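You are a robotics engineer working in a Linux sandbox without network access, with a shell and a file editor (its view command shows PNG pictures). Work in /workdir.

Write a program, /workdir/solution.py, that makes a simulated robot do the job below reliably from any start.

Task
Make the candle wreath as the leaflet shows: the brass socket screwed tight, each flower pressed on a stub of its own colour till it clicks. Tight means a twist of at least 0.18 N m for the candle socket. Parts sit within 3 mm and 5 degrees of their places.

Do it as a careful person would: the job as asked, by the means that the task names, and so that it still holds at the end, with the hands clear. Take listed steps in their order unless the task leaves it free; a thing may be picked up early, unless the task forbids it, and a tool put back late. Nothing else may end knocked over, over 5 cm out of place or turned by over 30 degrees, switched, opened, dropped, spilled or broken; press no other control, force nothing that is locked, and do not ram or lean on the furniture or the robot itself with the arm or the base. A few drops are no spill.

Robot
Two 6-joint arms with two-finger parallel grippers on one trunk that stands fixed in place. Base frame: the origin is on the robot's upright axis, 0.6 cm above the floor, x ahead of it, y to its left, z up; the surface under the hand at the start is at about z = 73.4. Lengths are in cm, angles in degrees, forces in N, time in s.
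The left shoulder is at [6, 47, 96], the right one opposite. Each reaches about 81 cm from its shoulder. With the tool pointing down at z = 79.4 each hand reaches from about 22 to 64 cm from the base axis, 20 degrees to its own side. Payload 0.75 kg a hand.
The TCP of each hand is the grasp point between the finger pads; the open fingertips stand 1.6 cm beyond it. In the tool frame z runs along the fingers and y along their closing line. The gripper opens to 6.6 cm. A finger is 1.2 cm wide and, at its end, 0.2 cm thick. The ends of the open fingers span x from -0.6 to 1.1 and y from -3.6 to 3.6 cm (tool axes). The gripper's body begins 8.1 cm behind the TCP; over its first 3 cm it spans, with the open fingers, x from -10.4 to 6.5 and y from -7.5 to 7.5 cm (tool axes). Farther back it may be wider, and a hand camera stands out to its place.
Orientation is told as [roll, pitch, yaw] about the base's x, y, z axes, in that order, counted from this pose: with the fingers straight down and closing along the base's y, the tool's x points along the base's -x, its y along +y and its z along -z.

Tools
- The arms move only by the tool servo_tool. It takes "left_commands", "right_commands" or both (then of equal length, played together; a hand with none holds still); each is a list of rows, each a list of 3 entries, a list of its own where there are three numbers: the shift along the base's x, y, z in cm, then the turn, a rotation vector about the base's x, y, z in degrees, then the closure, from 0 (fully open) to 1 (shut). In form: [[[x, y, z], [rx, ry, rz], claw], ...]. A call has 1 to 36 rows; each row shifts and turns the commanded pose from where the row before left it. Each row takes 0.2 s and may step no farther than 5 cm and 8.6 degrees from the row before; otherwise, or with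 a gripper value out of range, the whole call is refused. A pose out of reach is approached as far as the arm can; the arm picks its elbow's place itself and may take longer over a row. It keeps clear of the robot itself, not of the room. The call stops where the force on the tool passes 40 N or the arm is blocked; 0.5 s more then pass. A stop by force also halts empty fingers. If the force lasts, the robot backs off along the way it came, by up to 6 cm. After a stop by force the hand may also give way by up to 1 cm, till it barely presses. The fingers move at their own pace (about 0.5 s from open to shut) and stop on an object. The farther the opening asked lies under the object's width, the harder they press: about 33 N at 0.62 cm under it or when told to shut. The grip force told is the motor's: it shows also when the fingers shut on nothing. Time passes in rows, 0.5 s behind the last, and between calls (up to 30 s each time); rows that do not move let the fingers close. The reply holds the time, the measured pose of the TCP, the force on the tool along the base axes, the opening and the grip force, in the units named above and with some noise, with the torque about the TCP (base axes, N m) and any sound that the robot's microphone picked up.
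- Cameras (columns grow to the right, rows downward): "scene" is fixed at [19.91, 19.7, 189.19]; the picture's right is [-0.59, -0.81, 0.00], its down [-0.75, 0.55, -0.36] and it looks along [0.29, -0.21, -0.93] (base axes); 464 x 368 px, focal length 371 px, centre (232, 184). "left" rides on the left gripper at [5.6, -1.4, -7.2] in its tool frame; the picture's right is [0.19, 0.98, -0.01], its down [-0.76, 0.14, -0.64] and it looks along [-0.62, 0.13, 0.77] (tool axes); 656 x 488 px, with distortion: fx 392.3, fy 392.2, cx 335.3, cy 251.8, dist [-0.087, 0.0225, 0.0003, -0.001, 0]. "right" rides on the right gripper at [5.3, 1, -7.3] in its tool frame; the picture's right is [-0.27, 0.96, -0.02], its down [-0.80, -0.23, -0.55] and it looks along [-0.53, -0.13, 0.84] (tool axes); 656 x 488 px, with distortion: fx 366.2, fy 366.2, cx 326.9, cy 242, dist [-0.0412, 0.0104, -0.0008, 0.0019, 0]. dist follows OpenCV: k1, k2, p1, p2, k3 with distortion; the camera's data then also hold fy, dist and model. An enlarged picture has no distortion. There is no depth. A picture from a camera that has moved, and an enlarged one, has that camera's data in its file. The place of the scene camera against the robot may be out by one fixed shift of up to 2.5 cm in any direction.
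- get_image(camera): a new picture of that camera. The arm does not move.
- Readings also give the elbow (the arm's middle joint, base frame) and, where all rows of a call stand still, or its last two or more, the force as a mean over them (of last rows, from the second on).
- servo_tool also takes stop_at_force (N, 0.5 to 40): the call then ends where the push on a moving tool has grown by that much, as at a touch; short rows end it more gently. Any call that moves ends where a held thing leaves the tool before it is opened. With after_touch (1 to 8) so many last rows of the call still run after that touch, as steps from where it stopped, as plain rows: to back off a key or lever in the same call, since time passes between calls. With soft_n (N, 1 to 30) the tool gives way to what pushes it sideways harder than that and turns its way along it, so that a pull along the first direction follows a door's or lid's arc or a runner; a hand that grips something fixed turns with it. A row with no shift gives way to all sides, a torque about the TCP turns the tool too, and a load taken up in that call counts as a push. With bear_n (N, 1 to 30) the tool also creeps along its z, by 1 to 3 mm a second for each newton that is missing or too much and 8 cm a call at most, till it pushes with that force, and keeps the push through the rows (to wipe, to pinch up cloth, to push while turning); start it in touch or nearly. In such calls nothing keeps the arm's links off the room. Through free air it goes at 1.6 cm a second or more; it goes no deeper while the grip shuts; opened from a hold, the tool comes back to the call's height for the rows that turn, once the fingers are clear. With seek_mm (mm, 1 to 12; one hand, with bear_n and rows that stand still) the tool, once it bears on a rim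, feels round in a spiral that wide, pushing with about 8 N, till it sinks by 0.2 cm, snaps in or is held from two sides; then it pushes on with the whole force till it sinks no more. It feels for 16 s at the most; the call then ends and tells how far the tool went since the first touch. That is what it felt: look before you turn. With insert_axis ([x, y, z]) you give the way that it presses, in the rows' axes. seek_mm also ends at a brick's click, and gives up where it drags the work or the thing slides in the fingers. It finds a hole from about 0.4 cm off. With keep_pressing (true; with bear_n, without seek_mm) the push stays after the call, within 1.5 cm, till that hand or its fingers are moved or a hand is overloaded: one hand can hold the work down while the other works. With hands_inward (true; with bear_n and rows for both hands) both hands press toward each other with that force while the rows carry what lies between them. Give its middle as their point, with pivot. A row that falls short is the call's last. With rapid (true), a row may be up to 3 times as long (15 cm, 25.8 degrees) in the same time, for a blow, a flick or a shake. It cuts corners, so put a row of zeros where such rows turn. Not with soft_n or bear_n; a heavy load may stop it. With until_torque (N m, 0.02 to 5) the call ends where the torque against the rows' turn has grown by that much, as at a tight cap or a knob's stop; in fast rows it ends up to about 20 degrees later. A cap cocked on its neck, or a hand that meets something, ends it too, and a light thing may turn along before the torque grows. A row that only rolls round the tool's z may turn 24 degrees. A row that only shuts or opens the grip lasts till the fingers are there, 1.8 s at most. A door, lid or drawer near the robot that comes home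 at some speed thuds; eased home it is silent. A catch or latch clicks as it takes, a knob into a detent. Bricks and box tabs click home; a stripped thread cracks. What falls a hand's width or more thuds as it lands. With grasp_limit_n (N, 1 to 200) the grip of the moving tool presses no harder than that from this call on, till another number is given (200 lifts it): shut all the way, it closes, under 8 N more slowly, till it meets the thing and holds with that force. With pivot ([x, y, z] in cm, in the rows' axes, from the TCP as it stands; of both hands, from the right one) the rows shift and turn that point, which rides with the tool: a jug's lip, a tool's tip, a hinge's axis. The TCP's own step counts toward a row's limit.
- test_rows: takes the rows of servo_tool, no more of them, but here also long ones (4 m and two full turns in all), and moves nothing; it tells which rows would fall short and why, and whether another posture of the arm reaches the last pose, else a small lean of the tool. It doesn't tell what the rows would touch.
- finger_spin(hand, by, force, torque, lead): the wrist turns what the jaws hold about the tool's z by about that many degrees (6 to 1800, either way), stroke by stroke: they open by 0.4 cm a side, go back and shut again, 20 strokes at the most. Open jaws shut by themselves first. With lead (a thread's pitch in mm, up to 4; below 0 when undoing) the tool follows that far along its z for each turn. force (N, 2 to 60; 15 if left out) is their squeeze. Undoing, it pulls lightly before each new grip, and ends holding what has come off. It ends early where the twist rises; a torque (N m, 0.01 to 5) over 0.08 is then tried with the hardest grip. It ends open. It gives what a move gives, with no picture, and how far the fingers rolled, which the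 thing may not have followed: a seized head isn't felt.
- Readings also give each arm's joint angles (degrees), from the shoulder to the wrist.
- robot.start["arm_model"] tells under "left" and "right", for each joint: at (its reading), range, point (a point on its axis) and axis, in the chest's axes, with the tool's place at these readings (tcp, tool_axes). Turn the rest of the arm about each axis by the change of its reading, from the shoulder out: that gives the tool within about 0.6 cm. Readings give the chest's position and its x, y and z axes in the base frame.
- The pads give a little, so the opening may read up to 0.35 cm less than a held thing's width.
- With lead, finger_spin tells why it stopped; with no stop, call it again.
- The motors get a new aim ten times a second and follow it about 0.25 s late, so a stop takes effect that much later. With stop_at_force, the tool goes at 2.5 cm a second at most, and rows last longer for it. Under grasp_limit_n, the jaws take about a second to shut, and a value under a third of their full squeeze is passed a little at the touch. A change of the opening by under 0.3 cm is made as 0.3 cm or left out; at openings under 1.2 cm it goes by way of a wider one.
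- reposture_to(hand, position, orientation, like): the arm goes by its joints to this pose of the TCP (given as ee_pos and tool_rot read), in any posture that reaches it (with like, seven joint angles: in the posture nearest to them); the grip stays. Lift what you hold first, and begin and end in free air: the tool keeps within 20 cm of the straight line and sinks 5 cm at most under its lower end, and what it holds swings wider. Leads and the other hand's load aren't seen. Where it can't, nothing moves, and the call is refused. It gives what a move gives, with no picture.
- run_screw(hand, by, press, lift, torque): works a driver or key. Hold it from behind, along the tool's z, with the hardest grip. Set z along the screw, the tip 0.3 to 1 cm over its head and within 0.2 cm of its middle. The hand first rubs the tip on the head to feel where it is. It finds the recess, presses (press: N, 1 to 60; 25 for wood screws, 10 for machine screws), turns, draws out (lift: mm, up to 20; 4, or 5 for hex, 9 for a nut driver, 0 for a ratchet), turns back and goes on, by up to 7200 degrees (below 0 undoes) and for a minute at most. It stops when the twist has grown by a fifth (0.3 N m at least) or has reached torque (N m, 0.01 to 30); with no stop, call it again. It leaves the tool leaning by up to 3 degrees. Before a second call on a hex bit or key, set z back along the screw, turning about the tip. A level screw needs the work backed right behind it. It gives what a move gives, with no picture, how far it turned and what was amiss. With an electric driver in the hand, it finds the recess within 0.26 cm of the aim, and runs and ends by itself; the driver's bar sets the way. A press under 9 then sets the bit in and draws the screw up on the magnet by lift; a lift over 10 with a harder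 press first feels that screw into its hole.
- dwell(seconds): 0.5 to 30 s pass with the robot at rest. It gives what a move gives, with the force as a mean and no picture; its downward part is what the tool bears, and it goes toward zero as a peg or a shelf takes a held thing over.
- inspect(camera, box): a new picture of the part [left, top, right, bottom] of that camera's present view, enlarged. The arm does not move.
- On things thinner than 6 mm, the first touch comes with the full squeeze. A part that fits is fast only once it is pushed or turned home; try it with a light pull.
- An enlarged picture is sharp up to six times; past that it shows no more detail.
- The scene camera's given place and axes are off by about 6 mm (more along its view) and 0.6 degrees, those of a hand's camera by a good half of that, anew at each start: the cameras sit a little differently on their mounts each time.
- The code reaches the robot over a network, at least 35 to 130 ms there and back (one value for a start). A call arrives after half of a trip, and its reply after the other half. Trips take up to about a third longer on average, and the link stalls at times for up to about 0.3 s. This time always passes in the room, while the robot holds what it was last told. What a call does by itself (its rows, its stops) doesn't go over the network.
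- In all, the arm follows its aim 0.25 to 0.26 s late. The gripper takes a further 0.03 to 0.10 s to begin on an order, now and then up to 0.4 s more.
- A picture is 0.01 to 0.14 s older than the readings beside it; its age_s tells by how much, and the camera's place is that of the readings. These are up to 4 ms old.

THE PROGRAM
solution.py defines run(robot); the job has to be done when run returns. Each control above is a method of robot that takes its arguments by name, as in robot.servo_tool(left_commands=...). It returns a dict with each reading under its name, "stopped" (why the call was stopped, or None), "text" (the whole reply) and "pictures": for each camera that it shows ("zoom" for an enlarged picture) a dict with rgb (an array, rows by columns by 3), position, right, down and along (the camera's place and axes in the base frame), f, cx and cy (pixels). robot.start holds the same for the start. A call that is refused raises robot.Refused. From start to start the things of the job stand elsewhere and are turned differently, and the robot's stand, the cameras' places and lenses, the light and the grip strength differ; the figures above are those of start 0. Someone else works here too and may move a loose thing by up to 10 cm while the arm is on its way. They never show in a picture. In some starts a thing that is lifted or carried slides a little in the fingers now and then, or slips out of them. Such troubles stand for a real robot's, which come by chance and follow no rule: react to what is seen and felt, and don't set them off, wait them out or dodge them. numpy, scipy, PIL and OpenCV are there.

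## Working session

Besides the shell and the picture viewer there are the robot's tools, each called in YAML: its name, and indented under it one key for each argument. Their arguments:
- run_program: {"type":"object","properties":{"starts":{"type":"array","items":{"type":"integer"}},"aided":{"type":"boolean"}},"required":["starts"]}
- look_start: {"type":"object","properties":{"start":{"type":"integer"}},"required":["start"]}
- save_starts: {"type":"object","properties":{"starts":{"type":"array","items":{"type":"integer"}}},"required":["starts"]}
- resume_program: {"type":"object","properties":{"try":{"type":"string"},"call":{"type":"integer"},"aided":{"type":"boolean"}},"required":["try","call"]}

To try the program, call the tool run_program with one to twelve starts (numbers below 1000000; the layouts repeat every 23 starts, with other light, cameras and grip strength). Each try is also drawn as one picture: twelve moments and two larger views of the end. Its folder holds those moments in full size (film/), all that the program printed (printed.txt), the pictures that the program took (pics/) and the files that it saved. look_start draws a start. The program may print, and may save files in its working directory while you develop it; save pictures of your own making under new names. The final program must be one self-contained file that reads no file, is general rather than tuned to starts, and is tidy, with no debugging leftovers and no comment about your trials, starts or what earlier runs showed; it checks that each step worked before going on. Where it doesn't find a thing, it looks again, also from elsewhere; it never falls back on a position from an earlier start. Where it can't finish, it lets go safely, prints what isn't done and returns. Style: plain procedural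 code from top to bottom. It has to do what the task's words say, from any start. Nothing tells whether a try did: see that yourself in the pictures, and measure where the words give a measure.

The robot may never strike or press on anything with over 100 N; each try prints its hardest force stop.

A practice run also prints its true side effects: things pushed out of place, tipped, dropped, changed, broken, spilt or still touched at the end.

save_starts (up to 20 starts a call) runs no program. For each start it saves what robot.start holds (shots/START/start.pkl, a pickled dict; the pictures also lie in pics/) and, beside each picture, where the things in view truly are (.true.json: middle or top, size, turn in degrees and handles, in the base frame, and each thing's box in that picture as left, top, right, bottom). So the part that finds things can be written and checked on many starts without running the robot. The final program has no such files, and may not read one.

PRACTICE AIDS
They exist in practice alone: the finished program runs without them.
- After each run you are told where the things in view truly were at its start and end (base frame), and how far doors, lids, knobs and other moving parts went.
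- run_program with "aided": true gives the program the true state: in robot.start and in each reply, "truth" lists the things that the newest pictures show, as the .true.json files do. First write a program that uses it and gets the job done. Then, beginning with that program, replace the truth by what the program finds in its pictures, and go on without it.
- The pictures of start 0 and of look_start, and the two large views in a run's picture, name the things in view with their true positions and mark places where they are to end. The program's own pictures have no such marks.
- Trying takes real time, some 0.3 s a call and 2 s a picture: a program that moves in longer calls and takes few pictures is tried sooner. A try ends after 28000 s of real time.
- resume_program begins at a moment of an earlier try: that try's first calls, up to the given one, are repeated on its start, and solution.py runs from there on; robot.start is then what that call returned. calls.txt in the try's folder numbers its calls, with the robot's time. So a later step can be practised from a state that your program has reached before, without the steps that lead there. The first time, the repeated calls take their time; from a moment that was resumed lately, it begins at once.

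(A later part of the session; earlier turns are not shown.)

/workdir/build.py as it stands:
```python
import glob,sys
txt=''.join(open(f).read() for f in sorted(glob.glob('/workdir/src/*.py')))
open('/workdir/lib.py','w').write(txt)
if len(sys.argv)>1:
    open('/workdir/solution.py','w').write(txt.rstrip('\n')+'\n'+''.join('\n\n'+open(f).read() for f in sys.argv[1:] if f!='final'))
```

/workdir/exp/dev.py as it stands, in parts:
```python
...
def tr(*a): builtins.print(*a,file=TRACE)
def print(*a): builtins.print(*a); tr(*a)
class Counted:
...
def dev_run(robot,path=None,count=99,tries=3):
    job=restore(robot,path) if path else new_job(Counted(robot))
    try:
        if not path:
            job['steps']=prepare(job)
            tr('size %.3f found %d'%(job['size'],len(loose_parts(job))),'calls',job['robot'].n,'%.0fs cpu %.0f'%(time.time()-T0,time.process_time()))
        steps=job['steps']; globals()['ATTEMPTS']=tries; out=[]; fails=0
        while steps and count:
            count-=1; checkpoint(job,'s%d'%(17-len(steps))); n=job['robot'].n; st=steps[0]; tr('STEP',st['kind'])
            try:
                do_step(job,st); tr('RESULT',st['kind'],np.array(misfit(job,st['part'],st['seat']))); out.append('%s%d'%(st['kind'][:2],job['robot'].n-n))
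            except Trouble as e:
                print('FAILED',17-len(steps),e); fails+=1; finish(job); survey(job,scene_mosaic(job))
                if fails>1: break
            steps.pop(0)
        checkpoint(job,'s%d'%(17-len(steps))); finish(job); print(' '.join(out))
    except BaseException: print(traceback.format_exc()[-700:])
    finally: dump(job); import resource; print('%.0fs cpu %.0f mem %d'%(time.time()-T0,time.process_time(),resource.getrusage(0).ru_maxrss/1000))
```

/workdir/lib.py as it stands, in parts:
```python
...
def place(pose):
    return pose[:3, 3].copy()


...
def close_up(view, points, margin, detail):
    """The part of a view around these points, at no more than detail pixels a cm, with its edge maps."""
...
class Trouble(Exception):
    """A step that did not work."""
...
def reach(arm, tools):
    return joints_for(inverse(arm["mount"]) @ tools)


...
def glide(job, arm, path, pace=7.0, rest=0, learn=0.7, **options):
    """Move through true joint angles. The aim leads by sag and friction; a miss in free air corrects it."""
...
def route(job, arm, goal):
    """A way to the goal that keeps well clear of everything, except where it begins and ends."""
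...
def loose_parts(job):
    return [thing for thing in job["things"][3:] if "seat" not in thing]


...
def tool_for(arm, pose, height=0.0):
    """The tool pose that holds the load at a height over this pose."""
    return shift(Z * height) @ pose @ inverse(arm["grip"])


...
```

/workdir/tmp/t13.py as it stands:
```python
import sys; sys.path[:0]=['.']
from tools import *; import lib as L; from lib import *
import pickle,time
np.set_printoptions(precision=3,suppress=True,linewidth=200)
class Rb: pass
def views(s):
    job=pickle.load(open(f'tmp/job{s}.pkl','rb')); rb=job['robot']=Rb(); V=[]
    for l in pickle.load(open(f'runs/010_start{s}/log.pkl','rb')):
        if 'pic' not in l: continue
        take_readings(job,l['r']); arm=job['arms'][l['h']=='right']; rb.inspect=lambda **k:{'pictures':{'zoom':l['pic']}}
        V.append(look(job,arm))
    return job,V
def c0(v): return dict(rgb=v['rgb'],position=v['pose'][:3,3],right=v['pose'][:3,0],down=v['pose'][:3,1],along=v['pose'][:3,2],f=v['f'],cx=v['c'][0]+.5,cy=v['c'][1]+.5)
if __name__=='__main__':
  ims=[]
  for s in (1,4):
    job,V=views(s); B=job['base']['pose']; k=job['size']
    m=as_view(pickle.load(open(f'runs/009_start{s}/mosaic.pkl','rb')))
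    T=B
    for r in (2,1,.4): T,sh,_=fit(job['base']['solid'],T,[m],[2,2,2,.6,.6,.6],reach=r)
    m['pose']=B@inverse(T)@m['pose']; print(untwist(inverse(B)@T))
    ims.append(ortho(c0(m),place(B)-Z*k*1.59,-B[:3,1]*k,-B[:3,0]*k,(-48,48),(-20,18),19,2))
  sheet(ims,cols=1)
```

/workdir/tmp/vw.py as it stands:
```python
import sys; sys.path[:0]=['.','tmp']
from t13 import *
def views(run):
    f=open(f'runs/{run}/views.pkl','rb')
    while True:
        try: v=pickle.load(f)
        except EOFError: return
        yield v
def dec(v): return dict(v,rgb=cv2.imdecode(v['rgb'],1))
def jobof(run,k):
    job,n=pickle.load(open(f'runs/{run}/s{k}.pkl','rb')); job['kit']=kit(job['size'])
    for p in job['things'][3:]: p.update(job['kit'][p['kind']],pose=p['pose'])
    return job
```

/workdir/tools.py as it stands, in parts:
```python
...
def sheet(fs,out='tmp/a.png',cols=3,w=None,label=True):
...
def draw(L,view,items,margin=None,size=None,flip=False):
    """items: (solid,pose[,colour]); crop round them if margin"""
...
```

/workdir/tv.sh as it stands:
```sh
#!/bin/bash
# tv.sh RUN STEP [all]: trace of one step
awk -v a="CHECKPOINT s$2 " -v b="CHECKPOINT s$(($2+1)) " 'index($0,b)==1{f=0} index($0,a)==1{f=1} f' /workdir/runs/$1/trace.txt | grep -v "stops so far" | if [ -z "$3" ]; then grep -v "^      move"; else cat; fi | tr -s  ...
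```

```bash
cd /workdir && cat > exp/drop.py <<'E'
DROP={'row':None,'done':set()}
def dropping():
    G=globals(); _bring=bring_over; _get=Counted.__getattr__
    def get(s,k):
        f=_get(s,k)
        def g(**a):
            if k=='servo_tool' and DROP['row'] is not None:
                key=[x for x in a if x.endswith('commands')][0]; rows=a[key]; n=int(DROP['row']*(len(rows)-3))
                a[key]=[[r[0],r[1],r[2] if i<n else 0.0] for i,r in enumerate(rows)]; DROP['row']=0
            return f(**a)
        return g
    Counted.__getattr__=get
    def bring(job,arm,pose,height):
        k=len(job['steps'])
        if k in DROP['done'] or not DROP.get('on',True): return _bring(job,arm,pose,height)
        DROP['done'].add(k); part=arm['load']; share=np.random.default_rng(job['robot'].n).uniform(.1,.95)
        q=reach(arm,tool_for(arm,pose,height)); path=route(job,arm,q); arm['load']=None; DROP['row']=share
        try: glide(job,arm,path,3.0,rest=2)
        finally: DROP['row']=None; arm['claw']=0.0
        tr('DROPPED at %.2f'%share); part['solid']=job['kit'][part['kind']]['solid']; raise Trouble('')
    G['bring_over']=bring
    _print=print
    G['print']=lambda *a: tr(*a) if a and str(a[0]).startswith('Trying again') else _print(*a)
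dropping()
LIMIT=11000
def run(robot): dev_run(robot,tries=5)
E
sed -i 's/if fails>1: break/if fails>3: break/' exp/dev.py; python3 build.py exp/dev.py exp/trace.py exp/drop.py; cp -r src tmp/src_038
```

```text
(no output)
```

run_program:
  starts: [69,70,71,73,75,77,78,74]

```text
start 69: the program ran to its end; ended at 3350 s after 2044 calls; force stops 0; side effects: none; picture: runs/038_start69/film.png
truly, at the start (base frame, cm): leafy arc middle [68.5, 41.7, 75.2], turned 121.0 degrees; leafy arc middle [62.1, 20.5, 75.6], turned -134.0 degrees; leafy arc middle [67.9, -24.6, 75.6], turned -17.0 degrees; leafy arc middle [73.6, -40.1, 74.5], turned 86.0 degrees; brass drip ring middle [42.0, 24.7, 75.1], turned 8.0 degrees; battery candle middle [36.6, -6.1, 77.3], turned 55.0 degrees; clear chimney middle [48.9, -27.4, 79.5], turned 79.0 degrees; purple bow middle [47.0, 31.5, 76.8], turned -97.0 degrees; pink silk flower middle [37.4, 10.6, 75.0], turned -128.0 degrees; yellow silk flower middle [38.9, -34.2, 75.0], turned -61.0 degrees; pink silk flower middle [57.4, -39.6, 76.0], turned 176.0 degrees; yellow silk flower middle [39.1, -17.7, 75.0], turned 48.0 degrees; pink silk flower middle [48.3, -36.0, 76.0], turned -27.0 degrees; yellow silk flower middle [39.6, 40.6, 76.0], turned 147.0 degrees; pink silk flower middle [50.9, 46.3, 75.0], turned 167.0 degrees; yellow silk flower middle [56.4, 23.8, 76.0], turned -147.0 degrees
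truly, at the end (base frame, cm): leafy arc middle [48.0, -2.4, 77.1], turned -41.0 degrees; leafy arc middle [57.6, -1.7, 77.1], turned -131.0 degrees; leafy arc middle [56.9, 8.0, 77.1], turned -41.0 degrees; leafy arc middle [47.3, 7.3, 77.1], turned 51.0 degrees; brass drip ring middle [52.5, 2.7, 76.7], turned -5.0 degrees; battery candle middle [52.4, 2.7, 81.8], turned -53.0 degrees; clear chimney middle [51.7, 2.3, 82.0], turned -138.0 degrees; purple bow middle [41.9, 2.7, 79.0], turned 96.0 degrees; pink silk flower middle [59.3, 6.2, 79.8], turned 171.0 degrees; yellow silk flower middle [50.0, -4.5, 79.8], turned 143.0 degrees; pink silk flower middle [49.0, 9.6, 79.8], turned 65.0 degrees; yellow silk flower middle [54.9, 10.0, 79.8], turned 104.0 degrees; pink silk flower middle [55.9, -4.1, 79.8], turned -52.0 degrees; yellow silk flower middle [59.7, 0.3, 79.8], turned -166.0 degrees; pink silk flower middle [37.3, 21.0, 75.5], turned -113.0 degrees; yellow silk flower middle [45.2, 5.2, 79.8], turned 106.0 degrees
FAILED 9 the pink flower could not be fitted
FAILED 16 the chimney could not be fitted
ri93 so163 ar104 ar66 ar120 ar108 pi61 pi62 pi106 ye85 ye87 ye92 ye110 bo193 ca95
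5054s cpu 788 mem 369

start 70: the program ran to its end; ended at 4367 s after 2557 calls; force stops 0; side effects: none; picture: runs/038_start70/film.png
truly, at the start (base frame, cm): leafy arc middle [77.5, 39.7, 76.8], turned 103.0 degrees; leafy arc middle [74.2, 22.3, 76.8], turned -48.0 degrees; leafy arc middle [69.0, -11.7, 76.8], turned -46.0 degrees; leafy arc middle [70.7, -34.1, 76.8], turned 9.0 degrees; brass drip ring middle [36.4, 25.5, 75.3], turned -32.0 degrees; battery candle middle [44.9, 0.9, 78.6], turned -93.0 degrees; clear chimney middle [47.2, -33.5, 80.9], turned 58.0 degrees; purple bow middle [60.1, 50.3, 76.4], turned -80.0 degrees; pink silk flower middle [51.8, 44.2, 77.3], turned 20.0 degrees; yellow silk flower middle [59.5, 27.0, 77.3], turned 175.0 degrees; pink silk flower middle [47.7, 22.5, 76.2], turned 173.0 degrees; yellow silk flower middle [48.3, -8.7, 77.3], turned -46.0 degrees; pink silk flower middle [52.9, -21.0, 77.3], turned 162.0 degrees; yellow silk flower middle [57.5, -38.7, 76.2], turned 171.0 degrees; pink silk flower middle [72.7, 52.2, 76.2], turned -10.0 degrees; yellow silk flower middle [44.9, -28.1, 77.3], turned 56.0 degrees
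truly, at the end (base frame, cm): leafy arc middle [57.1, 14.7, 78.4], turned 43.0 degrees; leafy arc middle [66.9, 14.3, 78.4], turned 133.0 degrees; leafy arc middle [56.7, 4.7, 78.4], turned 132.0 degrees; leafy arc middle [66.7, 4.3, 78.4], turned -137.0 degrees; brass drip ring middle [61.8, 9.6, 78.0], turned -83.0 degrees; battery candle middle [59.6, 6.3, 78.4], turned -123.0 degrees; clear chimney middle [61.7, 9.6, 82.7], turned 41.0 degrees; purple bow middle [50.9, 9.9, 79.8], turned 88.0 degrees; pink silk flower middle [59.1, 16.9, 81.1], turned -56.0 degrees; yellow silk flower middle [64.8, 6.3, 79.7], turned -58.0 degrees; pink silk flower middle [64.5, 2.2, 81.1], turned -58.0 degrees; yellow silk flower middle [68.9, 6.2, 81.1], turned -47.0 degrees; pink silk flower middle [54.5, 6.8, 81.1], turned -67.0 degrees; yellow silk flower middle [65.1, 16.6, 81.1], turned -62.0 degrees; pink silk flower middle [69.2, 12.2, 81.1], turned -15.0 degrees; yellow silk flower middle [58.5, 2.4, 81.1], turned 127.0 degrees
FAILED 1 the socket could not be fitted
FAILED 13 the yellow flower could not be fitted
FAILED 15 the candle could not be fitted
ri76 ar96 ar87 ar206 ar172 pi86 pi98 pi96 pi146 ye90 ye108 ye103 bo122 ch291
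7360s cpu 1237 mem 362

start 71: the program ran to its end; ended at 2496 s after 1689 calls; force stops 0; side effects: wreath candle on the floor; picture: runs/038_start71/film.png
truly, at the start (base frame, cm): leafy arc middle [38.8, 28.4, 76.0], turned 88.0 degrees; leafy arc middle [72.9, 17.8, 76.1], turned 45.0 degrees; leafy arc middle [58.1, -34.0, 76.6], turned 70.0 degrees; leafy arc middle [62.8, -51.3, 76.6], turned 132.0 degrees; brass drip ring middle [48.8, 14.8, 76.1], turned -172.0 degrees; battery candle middle [32.3, -25.9, 78.3], turned -147.0 degrees; clear chimney middle [35.9, -43.1, 80.6], turned 120.0 degrees; purple bow middle [51.8, 28.9, 76.1], turned 125.0 degrees; pink silk flower middle [39.0, -36.0, 77.1], turned -42.0 degrees; yellow silk flower middle [61.0, 8.7, 77.1], turned 73.0 degrees; pink silk flower middle [36.8, -1.1, 76.0], turned -76.0 degrees; yellow silk flower middle [35.2, -18.6, 76.0], turned -143.0 degrees; pink silk flower middle [63.2, 28.3, 77.1], turned 153.0 degrees; yellow silk flower middle [32.9, -55.1, 76.0], turned 155.0 degrees; pink silk flower middle [62.9, 20.3, 77.1], turned -128.0 degrees; yellow silk flower middle [45.0, -53.2, 77.1], turned 172.0 degrees
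truly, at the end (base frame, cm): leafy arc middle [55.4, -6.9, 78.1], turned -51.0 degrees; leafy arc middle [44.7, -15.9, 78.1], turned 129.0 degrees; leafy arc middle [45.6, -5.9, 78.1], turned 41.0 degrees; leafy arc middle [54.5, -16.7, 78.1], turned -140.0 degrees; brass drip ring middle [50.1, -11.4, 77.7], turned 133.0 degrees; clear chimney middle [50.1, -11.4, 82.4], turned -121.0 degrees; purple bow middle [39.2, -10.3, 79.6], turned -96.0 degrees; pink silk flower middle [57.6, -9.0, 80.9], turned 62.0 degrees; yellow silk flower middle [43.1, -7.7, 80.9], turned 143.0 degrees; pink silk flower middle [42.6, -13.6, 80.9], turned -117.0 degrees; yellow silk flower middle [53.7, -4.4, 80.9], turned -103.0 degrees; pink silk flower middle [52.4, -18.8, 80.9], turned 87.0 degrees; yellow silk flower middle [46.4, -18.3, 80.9], turned -66.0 degrees; pink silk flower middle [47.8, -3.8, 80.9], turned 107.0 degrees; yellow silk flower middle [57.0, -15.0, 80.9], turned -61.0 degrees; candle socket middle [50.1, -11.3, 79.0], turned -156.0 degrees
FAILED 15 the candle could not be fitted
ri80 so179 ar76 ar65 ar84 ar128 pi58 pi70 pi60 pi74 ye73 ye63 ye63 ye73 bo184 ch101
4090s cpu 472 mem 361

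start 73: the program ran to its end; ended at 2464 s after 1506 calls; force stops 0; side effects: none; picture: runs/038_start73/film.png
truly, at the start (base frame, cm): leafy arc middle [47.9, 34.1, 75.9], turned 180.0 degrees; leafy arc middle [61.9, 8.6, 77.0], turned -124.0 degrees; leafy arc middle [60.9, -29.9, 77.0], turned -91.0 degrees; leafy arc middle [66.8, -43.9, 77.0], turned 141.0 degrees; brass drip ring middle [45.8, 14.6, 76.5], turned -29.0 degrees; battery candle middle [36.4, -42.0, 78.6], turned 36.0 degrees; clear chimney middle [45.2, -44.4, 80.9], turned 90.0 degrees; purple bow middle [61.0, 34.3, 77.1], turned -79.0 degrees; pink silk flower middle [41.7, -31.9, 77.4], turned 80.0 degrees; yellow silk flower middle [36.5, -4.7, 76.4], turned -54.0 degrees; pink silk flower middle [38.8, 25.8, 76.4], turned 0.0 degrees; yellow silk flower middle [50.8, -32.1, 77.4], turned 115.0 degrees; pink silk flower middle [71.4, 30.2, 76.4], turned -136.0 degrees; yellow silk flower middle [49.2, -55.5, 76.4], turned 63.0 degrees; pink silk flower middle [69.7, 19.0, 76.4], turned -22.0 degrees; yellow silk flower middle [49.6, 8.6, 77.4], turned -30.0 degrees
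truly, at the end (base frame, cm): leafy arc middle [43.0, -8.5, 78.5], turned 44.0 degrees; leafy arc middle [42.9, -18.0, 78.5], turned 134.0 degrees; leafy arc middle [52.6, -8.6, 78.5], turned -46.0 degrees; leafy arc middle [52.4, -18.1, 78.5], turned -136.0 degrees; brass drip ring middle [47.7, -13.3, 78.0], turned -97.0 degrees; battery candle middle [36.4, -42.0, 78.6], turned 36.0 degrees; clear chimney middle [45.2, -44.4, 80.9], turned 90.0 degrees; purple bow middle [61.0, 34.3, 77.1], turned -79.0 degrees; pink silk flower middle [48.7, -22.3, 81.0], turned 112.0 degrees; yellow silk flower middle [36.5, -4.7, 76.4], turned -54.0 degrees; pink silk flower middle [38.8, 25.8, 76.4], turned 0.0 degrees; yellow silk flower middle [50.8, -32.1, 77.4], turned 115.0 degrees; pink silk flower middle [62.6, 7.1, 77.4], turned -151.0 degrees; yellow silk flower middle [49.2, -55.5, 76.4], turned 63.0 degrees; pink silk flower middle [69.7, 19.0, 76.4], turned -22.0 degrees; yellow silk flower middle [20.0, 4.3, 76.4], turned -131.0 degrees
FAILED 1 the socket could not be fitted
FAILED 6 the pink flower could not be fitted
FAILED 7 the pink flower could not be fitted
FAILED 8 the pink flower could not be fitted
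ri77 ar104 ar92 ar107 ar155
3411s cpu 594 mem 356

start 75: the program ran to its end; ended at 2656 s after 1659 calls; force stops 0; side effects: none; picture: runs/038_start75/film.png
truly, at the start (base frame, cm): leafy arc middle [69.4, 41.3, 76.6], turned 104.0 degrees; leafy arc middle [63.3, 19.1, 76.9], turned -104.0 degrees; leafy arc middle [64.4, -17.1, 76.9], turned -136.0 degrees; leafy arc middle [65.9, -42.0, 76.9], turned -164.0 degrees; brass drip ring middle [59.2, 49.5, 75.5], turned 157.0 degrees; battery candle middle [52.3, -48.8, 78.7], turned 131.0 degrees; clear chimney middle [43.2, -40.5, 80.9], turned 12.0 degrees; purple bow middle [58.3, 38.6, 76.5], turned -26.0 degrees; pink silk flower middle [37.7, 30.8, 76.4], turned -117.0 degrees; yellow silk flower middle [42.8, -20.5, 77.4], turned 95.0 degrees; pink silk flower middle [38.9, 23.2, 76.4], turned -142.0 degrees; yellow silk flower middle [36.7, -27.4, 76.4], turned -135.0 degrees; pink silk flower middle [50.4, -17.7, 77.4], turned -124.0 degrees; yellow silk flower middle [47.4, 22.5, 77.4], turned -131.0 degrees; pink silk flower middle [45.1, 47.8, 76.4], turned -102.0 degrees; yellow silk flower middle [53.1, -38.2, 77.4], turned -119.0 degrees
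truly, at the end (base frame, cm): leafy arc middle [48.4, -7.5, 78.5], turned 136.0 degrees; leafy arc middle [57.7, 2.5, 78.5], turned -43.0 degrees; leafy arc middle [58.0, -7.1, 78.5], turned -133.0 degrees; leafy arc middle [48.1, 2.3, 78.5], turned 49.0 degrees; brass drip ring middle [53.1, -2.5, 78.0], turned 103.0 degrees; battery candle middle [53.2, -2.3, 83.2], turned 89.0 degrees; clear chimney middle [51.5, -5.3, 83.3], turned 21.0 degrees; purple bow middle [42.4, -2.8, 79.9], turned 92.0 degrees; pink silk flower middle [56.3, -9.4, 81.1], turned -124.0 degrees; yellow silk flower middle [50.4, -9.6, 81.1], turned -172.0 degrees; pink silk flower middle [60.1, 0.7, 81.1], turned -49.0 degrees; yellow silk flower middle [45.9, 0.3, 81.1], turned 131.0 degrees; pink silk flower middle [46.1, -5.6, 81.1], turned 178.0 degrees; yellow silk flower middle [55.8, 4.7, 81.1], turned 178.0 degrees; pink silk flower middle [49.9, 4.5, 81.1], turned -38.0 degrees; yellow silk flower middle [60.3, -5.1, 81.1], turned -12.0 degrees
FAILED 16 the chimney could not be fitted
ri80 so166 ar66 ar79 ar146 ar114 pi62 pi70 pi64 pi137 ye62 ye60 ye73 ye62 bo124 ca63
4592s cpu 814 mem 365

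start 77: the program ran to its end; ended at 3845 s after 2410 calls; force stops 2, the hardest at 45 N; side effects: none; picture: runs/038_start77/film.png
truly, at the start (base frame, cm): leafy arc middle [71.5, 47.5, 75.8], turned 144.0 degrees; leafy arc middle [65.4, 24.4, 75.8], turned 120.0 degrees; leafy arc middle [64.8, -13.7, 75.8], turned -139.0 degrees; leafy arc middle [66.6, -34.9, 75.8], turned 135.0 degrees; brass drip ring middle [54.5, 26.5, 75.3], turned -21.0 degrees; battery candle middle [39.0, -23.0, 77.6], turned -142.0 degrees; clear chimney middle [51.1, -19.5, 79.9], turned 14.0 degrees; purple bow middle [75.7, 36.5, 75.9], turned -91.0 degrees; pink silk flower middle [58.4, 47.0, 76.3], turned 155.0 degrees; yellow silk flower middle [39.9, -2.8, 75.2], turned 43.0 degrees; pink silk flower middle [44.9, 30.0, 76.3], turned 152.0 degrees; yellow silk flower middle [50.3, -40.4, 75.2], turned 20.0 degrees; pink silk flower middle [45.6, 41.7, 76.3], turned 14.0 degrees; yellow silk flower middle [62.8, -25.9, 76.3], turned -122.0 degrees; pink silk flower middle [65.5, 38.7, 76.3], turned -172.0 degrees; yellow silk flower middle [57.9, -40.6, 75.2], turned 89.0 degrees
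truly, at the end (base frame, cm): leafy arc middle [48.9, -8.8, 77.3], turned -138.0 degrees; leafy arc middle [60.1, 11.6, 77.4], turned -43.0 degrees; leafy arc middle [60.3, 1.5, 77.4], turned -133.0 degrees; leafy arc middle [33.5, 6.8, 74.7], turned -83.0 degrees; brass drip ring middle [55.2, 6.3, 76.9], turned -154.0 degrees; battery candle middle [39.0, -23.0, 77.6], turned -142.0 degrees; clear chimney middle [51.6, -19.6, 79.9], turned 11.0 degrees; purple bow middle [66.3, 18.7, 75.3], turned -128.0 degrees; pink silk flower middle [62.5, 9.6, 80.1], turned 71.0 degrees; yellow silk flower middle [69.6, 1.4, 76.3], turned 49.0 degrees; pink silk flower middle [47.9, 3.1, 80.1], turned -81.0 degrees; yellow silk flower middle [58.1, 13.8, 80.1], turned 151.0 degrees; pink silk flower middle [58.5, -1.0, 80.1], turned -170.0 degrees; yellow silk flower middle [62.7, 3.5, 80.1], turned -161.0 degrees; pink silk flower middle [51.9, 13.6, 80.1], turned 138.0 degrees; yellow silk flower middle [52.4, -1.1, 80.1], turned -163.0 degrees
FAILED 4 the arc could not be fitted
FAILED 5 the arc could not be fitted
FAILED 13 the yellow flower could not be fitted
FAILED 14 the bow could not be fitted
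ri143 so251 ar120 ar109 pi78 pi110 pi153 pi191 ye91 ye122 ye84
5490s cpu 980 mem 355

start 78: the program ran to its end; ended at 3480 s after 2299 calls; force stops 0; side effects: none; picture: runs/038_start78/film.png
truly, at the start (base frame, cm): leafy arc middle [66.8, 30.4, 75.6], turned -133.0 degrees; leafy arc middle [64.2, 6.3, 75.6], turned -94.0 degrees; leafy arc middle [63.4, -31.5, 75.6], turned -60.0 degrees; leafy arc middle [66.6, -48.3, 75.6], turned -95.0 degrees; brass drip ring middle [44.5, 9.2, 75.2], turned 70.0 degrees; battery candle middle [48.0, -46.5, 78.5], turned -76.0 degrees; clear chimney middle [58.4, -53.3, 79.7], turned -68.0 degrees; purple bow middle [57.9, 36.7, 75.8], turned 164.0 degrees; pink silk flower middle [71.6, 20.8, 75.0], turned -99.0 degrees; yellow silk flower middle [34.5, -22.7, 75.0], turned -168.0 degrees; pink silk flower middle [47.7, 19.6, 76.1], turned 39.0 degrees; yellow silk flower middle [38.9, -35.2, 76.1], turned 170.0 degrees; pink silk flower middle [38.9, 19.4, 75.0], turned -120.0 degrees; yellow silk flower middle [36.3, -53.6, 75.0], turned 3.0 degrees; pink silk flower middle [52.4, 27.4, 76.1], turned 97.0 degrees; yellow silk flower middle [51.8, -27.7, 76.1], turned -43.0 degrees
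truly, at the end (base frame, cm): leafy arc middle [46.6, -5.6, 77.2], turned 44.0 degrees; leafy arc middle [34.9, -5.4, 76.1], turned -132.0 degrees; leafy arc middle [56.2, -16.0, 77.2], turned -137.0 degrees; leafy arc middle [56.6, -5.9, 77.2], turned -47.0 degrees; brass drip ring middle [51.4, -10.7, 76.8], turned 115.0 degrees; battery candle middle [51.4, -10.7, 82.0], turned -98.0 degrees; clear chimney middle [51.3, -10.7, 81.5], turned 14.0 degrees; purple bow middle [40.4, -10.4, 78.6], turned -92.0 degrees; pink silk flower middle [54.1, -18.1, 79.9], turned 85.0 degrees; yellow silk flower middle [58.5, -14.0, 79.9], turned -102.0 degrees; pink silk flower middle [52.6, -7.0, 78.2], turned -74.0 degrees; yellow silk flower middle [48.1, -17.9, 79.9], turned -66.0 degrees; pink silk flower middle [48.6, -3.4, 79.9], turned -68.0 degrees; yellow silk flower middle [54.6, -3.6, 79.9], turned 145.0 degrees; pink silk flower middle [58.7, -8.0, 79.9], turned -38.0 degrees; yellow silk flower middle [56.0, -10.8, 78.2], turned -84.0 degrees
FAILED 5 the arc could not be fitted
FAILED 9 the pink flower could not be fitted
FAILED 13 the yellow flower could not be fitted
ri77 so175 ar65 ar91 ar86 pi110 pi111 pi108 ye124 ye92 ye151 bo184 ca89 ch104
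5094s cpu 713 mem 365

start 74: the program ran to its end; ended at 3538 s after 2426 calls; force stops 2, the hardest at 40 N; side effects: none; picture: runs/038_start74/film.png
truly, at the start (base frame, cm): leafy arc middle [64.3, 41.0, 76.9], turned -122.0 degrees; leafy arc middle [64.0, 22.5, 76.9], turned -65.0 degrees; leafy arc middle [63.3, -11.2, 76.9], turned -104.0 degrees; leafy arc middle [71.0, -37.8, 75.9], turned -160.0 degrees; brass drip ring middle [41.5, 25.0, 76.5], turned 63.0 degrees; battery candle middle [39.5, 4.7, 78.6], turned 155.0 degrees; clear chimney middle [41.3, -26.7, 80.8], turned 138.0 degrees; purple bow middle [73.8, 36.8, 77.1], turned 145.0 degrees; pink silk flower middle [50.7, 33.6, 77.4], turned -164.0 degrees; yellow silk flower middle [59.2, 30.7, 77.4], turned -23.0 degrees; pink silk flower middle [48.9, 50.6, 76.4], turned -153.0 degrees; yellow silk flower middle [42.1, -37.3, 76.4], turned 4.0 degrees; pink silk flower middle [59.7, 53.0, 76.4], turned 4.0 degrees; yellow silk flower middle [57.6, -38.9, 76.4], turned 26.0 degrees; pink silk flower middle [48.5, -35.4, 77.4], turned -14.0 degrees; yellow silk flower middle [41.9, -11.2, 77.4], turned -156.0 degrees
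truly, at the end (base frame, cm): leafy arc middle [58.0, 12.0, 78.4], turned -42.0 degrees; leafy arc middle [27.9, 17.8, 75.9], turned -135.0 degrees; leafy arc middle [58.2, 2.5, 78.4], turned -133.0 degrees; leafy arc middle [48.5, 11.7, 78.4], turned 46.0 degrees; brass drip ring middle [53.4, 7.0, 78.0], turned 50.0 degrees; battery candle middle [53.4, 7.0, 83.1], turned -132.0 degrees; clear chimney middle [53.5, 7.0, 82.5], turned -26.0 degrees; purple bow middle [42.9, 6.7, 79.8], turned -89.0 degrees; pink silk flower middle [56.5, 0.2, 81.1], turned -54.0 degrees; yellow silk flower middle [46.4, 9.7, 81.1], turned -178.0 degrees; pink silk flower middle [50.3, 13.9, 81.1], turned 140.0 degrees; yellow silk flower middle [56.1, 14.1, 81.1], turned 89.0 degrees; pink silk flower middle [60.3, 10.1, 81.1], turned -9.0 degrees; yellow silk flower middle [50.7, 0.0, 81.1], turned 102.0 degrees; pink silk flower middle [46.5, 4.0, 81.1], turned -136.0 degrees; yellow silk flower middle [60.4, 4.4, 81.1], turned -142.0 degrees
FAILED 5 the arc could not be fitted
ri96 so156 ar63 ar154 ar189 pi89 pi154 pi85 pi143 ye85 ye348 ye76 ye138 bo158 ca127 ch125
5449s cpu 541 mem 370
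```

```bash
cd /workdir; cat > tmp/msgs.py <<'E'
import sys,glob,re
for f in sorted(glob.glob('runs/%s*/trace.txt'%sys.argv[1])):
    out=[]; cur=None
    for l in open(f):
        if l.startswith('CHECKPOINT'): cur=[l.split()[1]+'#'+l.split()[2]]; out.append(cur)
        elif l.startswith('STEP'): cur[0]+=' '+l[5:9].strip()
        elif l.startswith('DROPPED'): cur[0]+=' d'+l.split()[-1][1:]
        elif l.startswith('Trying again') and l[13:].strip(): cur.append(re.sub(r'\b(the|pink|yellow|is|has|it|be)\b ','',l[13:].strip()))
        elif l.startswith('FAILED'): cur.append('FAILED')
        elif 'draw_nearer' in l: cur.append('drag')
        elif 'stopped' in l and 'force' in l and 'torque' not in l: cur.append('FORCE')
    print(f.split('/')[1])
    from itertools import groupby
    for c in out:
        if len(c)>1: print('  ','; '.join(k+('*%d'%n if n>1 else '') for k,n in ((k,len(list(g))) for k,g in groupby(c))))
E
python3 tmp/msgs.py 038
```

```text
038_start69
   s4#490 arc d.17; drag
   s5#610 arc d.65; drag
   s9#947 pink d.60; drag; flower not in sight; no flower in sight*3; FAILED
   s16#1826 chim d.91; no chimney in sight*4; FAILED
038_start70
   s1#142 sock d.89; socket not seen on its stud; socket come off; socket not seen on its stud; socket come off; FAILED
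   s4#613 arc d.13; fingers have missed socket; drag
   s5#819 arc d.48; drag
   s13#1718 yell; no flower in sight*5; FAILED
   s15#2051 cand d.85; no candle in sight*4; FAILED
   s16#2264 chim d.87; base not where was*2
038_start71
   s4#465 arc d.13; arc sits askew
   s5#549 arc d.50; drag*3
   s14#1211 bow d.89; drag*3
   s15#1395 cand d.14; no candle in sight*2; candle not where was; no candle in sight; FAILED
038_start73
   s1#142 sock d.89; socket not seen on its stud; socket come off; fingers have missed socket; no socket in sight; FAILED
   s5#703 arc d.22; drag
   s6#858 pink d.57; flower not where was*4; FAILED
   s7#1077 pink; flower not where was*5; FAILED
   s8#1287 pink d.52; flower not where was*4; FAILED
038_start74
   s3#378 arc d.11; fingers have missed arc; fingers do not get round arc*2
   s4#532 arc d.50; arc not where was*2
   s5#721 arc; no arc in sight; arc not where was; no arc in sight; arc not where was*2; FAILED
   s7#982 pink d.26; left arm does not reach its goal; flower slipped out of fingers
   s11#1449 yell d.51; FORCE*2; left arm does not reach its goal*2
   s14#2011 bow d.86; bow not where was
   s15#2169 cand d.29; candle slipped out of fingers
038_start75
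   s1#144 sock d.24; socket not where was
   s5#601 arc d.17; drag
   s9#911 pink d.46; drag
   s16#1492 chim d.88; chimney not where was; no chimney in sight; chimney not where was*2; FAILED
038_start77
   s0#64 ring d.59; ring not where was; drag
   s1#207 sock d.71; socket slipped out of fingers; fingers have missed socket*2
   s4#687 arc; no arc in sight*5; FAILED
   s5#878 arc d.18; no arc in sight*4; FAILED
   s9#1421 pink d.89; FORCE*2; fingers do not get round flower
   s13#1909 yell d.22; drag*2; no hand gets at flower; drag; no hand gets at flower; drag; no hand gets at flower; drag; no hand gets at flower; FAILED
   s14#2156 bow d.50; drag; arc not in sight; fingers do not get round base; arc not where was*2; FAILED
038_start78
   s1#141 sock d.29; fingers do not get round socket
   s5#558 arc d.78; no arc in sight*4; FAILED
   s9#1089 pink; no flower in sight*2; drag; flower not in sight; no flower in sight*2; FAILED
   s13#1704 yell d.49; no flower in sight*4; FAILED
```

```bash
cd /workdir && cat > tmp/mos.py <<'E'
# mos.py cols R run:k[:x:y] ... : mosaic crops at checkpoints
from vw import *
cols,R=int(sys.argv[1]),float(sys.argv[2]); ims=[]
for a in sys.argv[3:]:
    a=a.split(':'); job=jobof(a[0] if '_' in a[0] else '038_start'+a[0],a[1]); m=job['mosaic']; c=place(job['base']['pose'])
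    if len(a)>2: c[:2]=float(a[2]),float(a[3])
    v=close_up(m,c[None],R,99); f=600/v['rgb'].shape[0]; v=dict(v,rgb=cv2.resize(v['rgb'],None,fx=f,fy=f,interpolation=cv2.INTER_CUBIC),f=v['f']*f,c=(v['c']+.5)*f-.5)
    im=draw(L,v,[(p['solid'],p['pose'],(0,255,255)) for p in loose_parts(job)]); cv2.putText(im,':'.join(a[:2]),(10,40),0,1.3,(255,255,255),2); ims.append(cv2.resize(im,(600,600)))
sheet(ims,cols=cols,w=min(600,1600//cols),label=False)
E
python3 tmp/mos.py 4 17 69:10:42:15 69:17 70:2 70:14 70:16 73:2 73:7 74:6:35:12 75:17 77:5 77:14 78:6 78:10 78:14 73:9:30:5 77:15
```

```text
Traceback (most recent call last):
  File "/workdir/tmp/mos.py", line 5, in <module>
    a=a.split(':'); job=jobof(a[0] if '_' in a[0] else '038_start'+a[0],a[1]); m=job['mosaic']; c=place(job['base']['pose'])
                        ~~~~~^^^^^^^^^^^^^^^^^^^^^^^^^^^^^^^^^^^^^^^^^^^^^^^^
  File "/workdir/tmp/vw.py", line 11, in jobof
    job,n=pickle.load(open(f'runs/{run}/s{k}.pkl','rb')); job['kit']=kit(job['size'])
                      ~~~~^^^^^^^^^^^^^^^^^^^^^^^^^^^^^
FileNotFoundError: [Errno 2] No such file or directory: 'runs/038_start73/s9.pkl'
```

View /workdir/tmp/a.png

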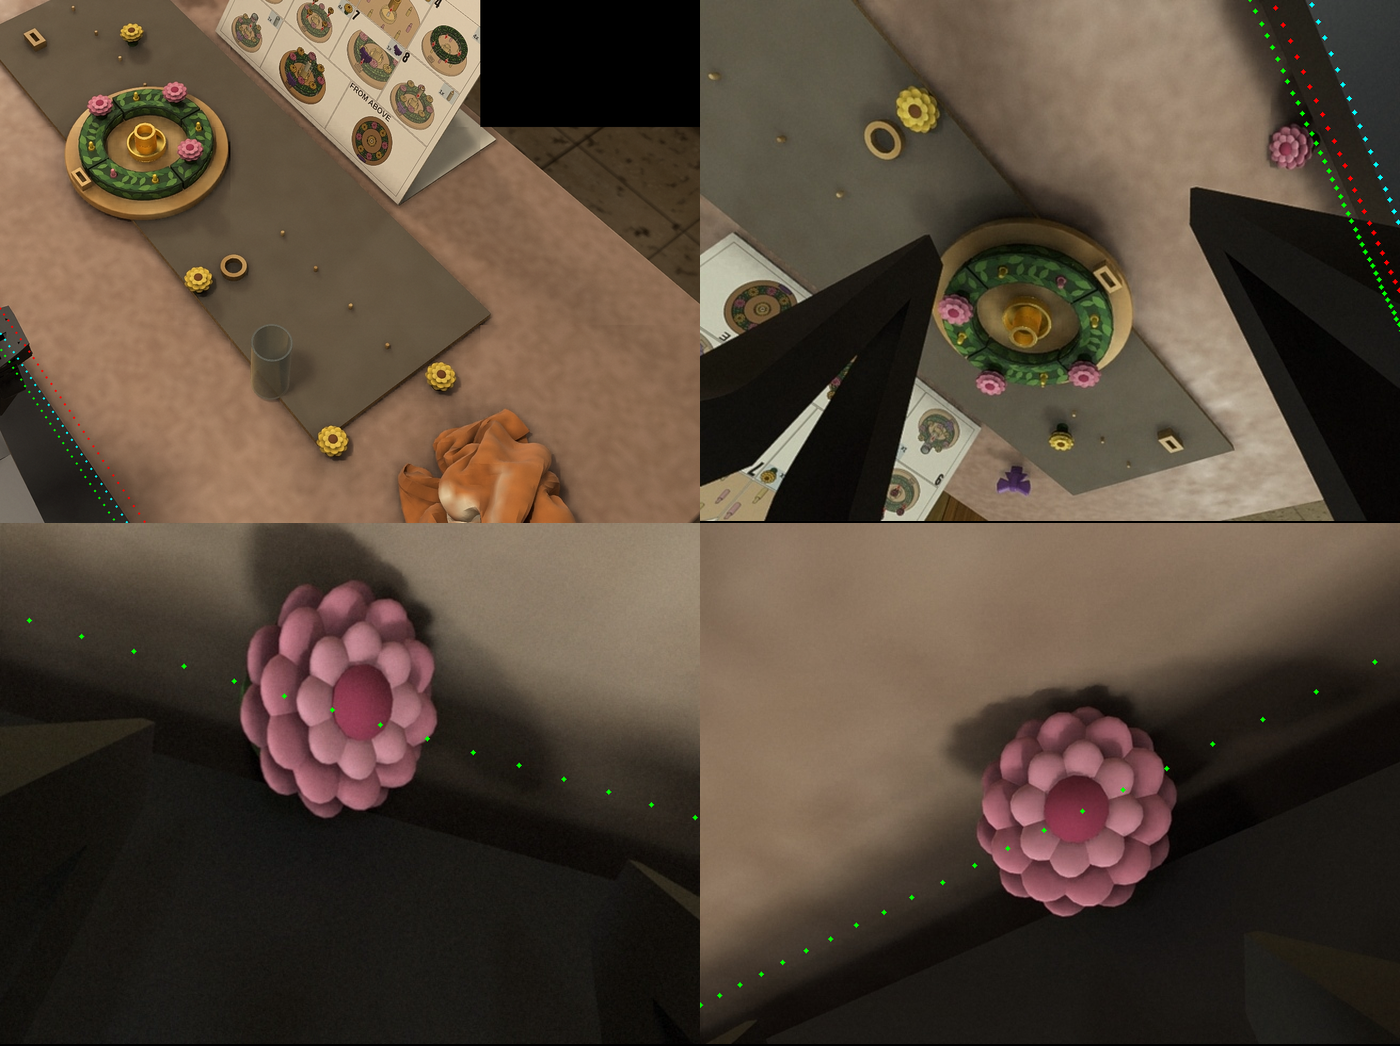

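```bash
cd /workdir && python3 tmp/mos.py 4 17 69:10:42:15 69:17 70:2 70:14 70:16 73:2 73:7 74:6:35:12 75:17 77:5 77:14 78:6 78:10 78:14 73:8:30:5 69:6
```

```text
(no output)
```

View /workdir/tmp/a.png

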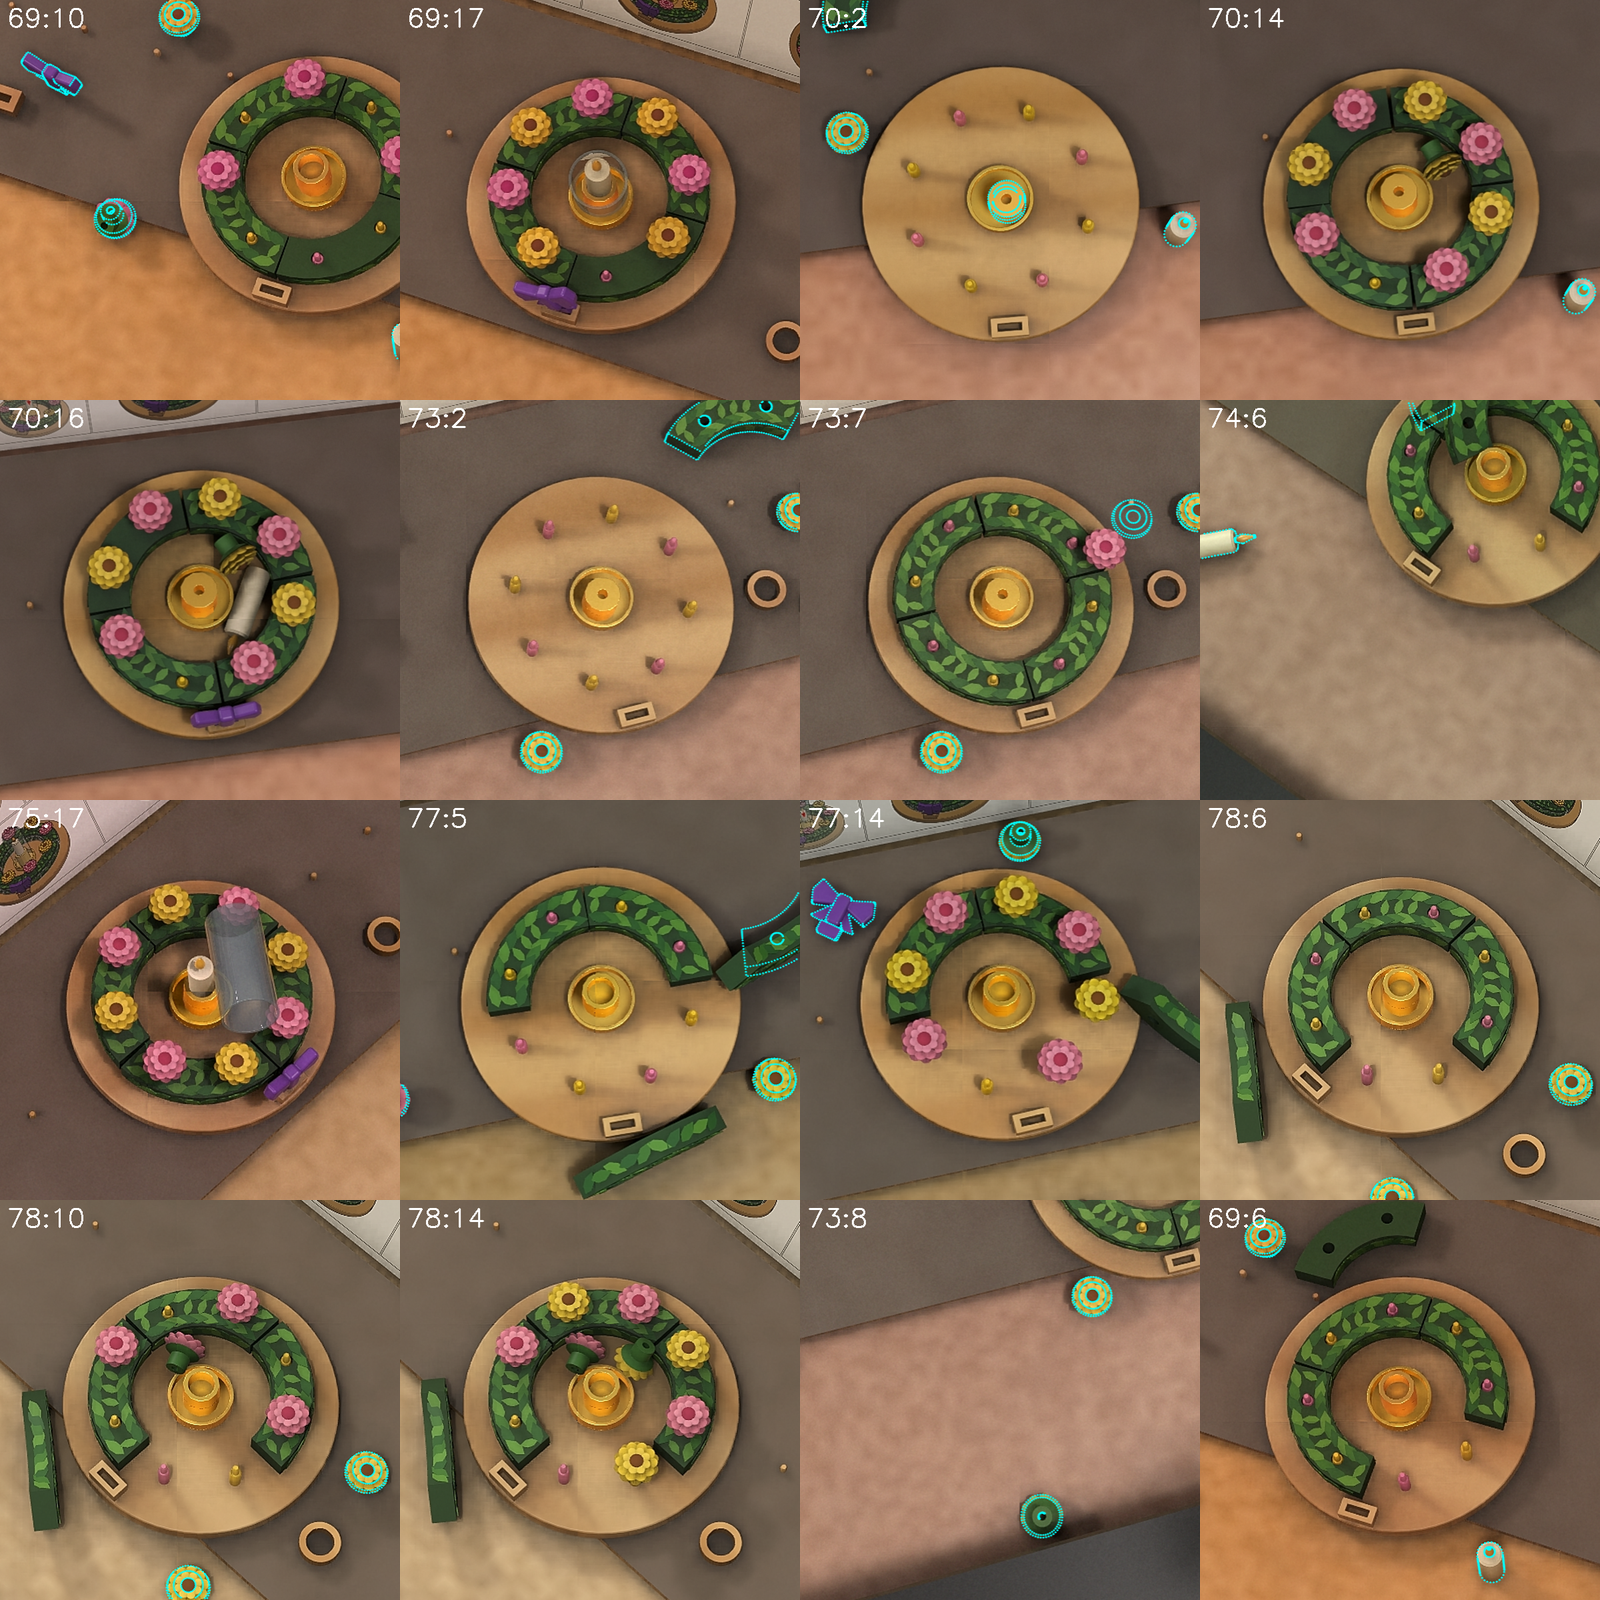

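```bash
cd /workdir && ./tv.sh 038_start69 14 | tail -22 | cut -c1-150; echo ======; grep -B7 -A2 "stopped.*force" runs/038_start77/trace.txt | cut -c1-170 | tr -s ' '; echo =====;  grep -B6 -A1 "stopped.*force" runs/038_start74/trace.txt | cut -c1-170 | tr -s ' '
```

```text
 #1703 bring_over right
 q [65. 46. 70. -42. 52. -96.] lean 37 w 5.61 None
 #1705 take_post left bow
 q [-66. -19. 139. 31. 27. -11.] lean 39 w 6.60 None
 base #1708 [.71 .81 .72 .81] [.04 -.02 -0.] [[-.13 .06 .08] [.04 -.02 -.06]]
 fit[243] bow [.07 .06 -0. .91 -.4 .41] [.47 .82] at [-10.97 .16 3.66] tilt 1.6 w [5.61]
 fit[245] bow [0. 0. -0. .03 -0. .01] [.47 .82] at [-10.97 .16 3.66] tilt 1.6 w [5.61]
 #1708 enter right bow
 base #1720 [.73 .83 .74 .83] [-0. .02 -.03] [[-.09 .03 .05] [.05 -.02 -.09]]
 fit[245] bow [-.02 -.01 .04 -.2 -.63 .19] [.3 .83] at [-10.72 .06 .74] tilt .6 w [5.61]
 fit[247] bow [-0. -0. 0. .02 -.02 .01] [.3 .83] at [-10.72 .07 .74] tilt .6 w [5.61]
 #1720 press_home right bow
 push 4 z80.26 [.09 .06 .01] [.3 -.1 .1] [-1.8 -3.3 7.6] q5 -91 tw -.01
 base #1726 [.75 .83 .75 .83] [.01 0. -.08] [[-.07 .02 .05] [.03 -.01 -.07]]
 fit[247] bow [0. 0. -.05 -.04 -1.02 -.04] [.49 .84] at [-10.7 .05 .34] tilt .9 w [5.61]
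 fit[249] bow [0. 0. -0. 0. -0. 0.] [.49 .84] at [-10.7 .05 .34] tilt .9 w [5.61]
 #1726 open_hand right
 jaws 6.6 tw before -.17
 #1729 check bow
 base #1731 [.73 .79 .73 .79] [.01 -.03 .08] [[-.08 0.  .07] [.03 -.02 -.05]]
 fit[249] bow [.01 .04 .12 .1 .23 .02] [.64 .79] at [-10.69 .03 .35] tilt .3
RESULT bow [.04 .12 .26]
======
 jaws 5.88 tw before -0.04
 #1507 survey pink flower
 #1530 grasp pink flower left wide 5.9
 fit[165] pink flower [ 0.12 0.02 0.17 0.25 -0.21 -0.38] [0.72] at [-18.28 4.14 -1.92] tilt 60.7 w []
 move z80.37 [ 0.2 -0.05 0.05] [-0. -0.3 0.2] [ 0.6 -0.7 2.1]
 fit[166] pink flower [ 0. -0.04 0.12 0.13 -0.19 -0.19] [0.71 0.73] at [-18.28 4.11 -1.8 ] tilt 60.5 w []
 move z78.02 [ 0.63 -0.3 1.39] [-1.4 -0.5 -0.3] [-1.6 5.9 27.6]
 #1536 stopped in row 4 (left hand): the force on the tool passed its limit at 45 N (the readings are from after the stop); the commanded pose is now the measured on
 move z77.12 [ 0.88 -0.69 2.28] [-2.2 -1.5 -0.8] [-0.1 0.8 4.9]
 #1537 stopped in row 5 (left hand): the force on the tool passed its limit at 40 N (the readings are from after the stop); the commanded pose is now the measured on
 move z76.53 [ 1.01 -0.76 2.89] [-2.5 -1.7 -1. ] [-2.5 2.2 7.2]
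Trying again: the fingers do not get round the pink flower
=====
 base #1548 [0.35 0.46 0.35 0.46] [ 0. -0.01 -0.14] [array([ 0.03, -0.05, -0.08]), array([-0.02, -0.04, 0.02])]
 fit[200] yellow flower [-0.02 0.01 -0.01 -0.36 1. 0.31] [0.38 0.55] at [3.1 6.88 5.32] tilt 0.6 w [2.67]
 fit[202] yellow flower [-0. -0. -0. -0.07 0.06 0.06] [0.36 0.56] at [3.1 6.88 5.32] tilt 0.7 w [2.67]
 move z84.39 [ 0.61 -0.49 1.04] [-0.1 -1.5 0.1] [-1.8 3.3 30.2]
 move z84.09 [ 0.68 -0.54 1.15] [-0.9 -1.7 0.1] [ 0.2 -0.7 34.4]
 move z83.89 [ 0.69 -0.54 1.33] [-1. -1.7 0. ] [ 1.8 -1.2 37.7]
 #1552 stopped in row 3 (left hand): the force on the tool passed its limit at 40 N (the readings are from after the stop); the commanded pose is now the measured on
 move* z83.44 [ 0.67 -0.54 1.74] [-0.9 -1.5 0.1] [-2.5 0.8 2.6]
--
 base #1558 [0.29 0.45 0.28 0.46] [0.05 0.02 1.02] [array([-0.02, 0. , -0.02]), array([-0. , -0.02, 0.03])]
 fit[204] yellow flower [-0.07 -0.01 0. 0.24 0.32 -0.38] [0.43 0.51] at [3.47 6.88 5.3 ] tilt 0.6 w [2.67]
 fit[206] yellow flower [-0. 0. 0. 0.02 0.02 -0.03] [0.43 0.51] at [3.47 6.88 5.3 ] tilt 0.6 w [2.67]
 move z83.78 [ 0.63 -0.08 1.23] [-1.4 -1.2 0.5] [-2. 1.9 17.6]
 move z83.48 [ 0.66 -0.11 1.52] [-1.4 -1.6 0.5] [-2.5 2.6 21.7]
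 move z83.28 [ 0.68 -0.11 1.67] [-1.3 -2. 0.4] [-7. 5.3 32.1]
 #1562 stopped in row 4 (left hand): the force on the tool passed its limit at 40 N (the readings are from after the stop); the commanded pose is now the measured on
 move* z82.83 [ 0.86 -0.27 2.1 ] [-1.4 -2.4 0.2] [-2.4 1.6 3.6]
```

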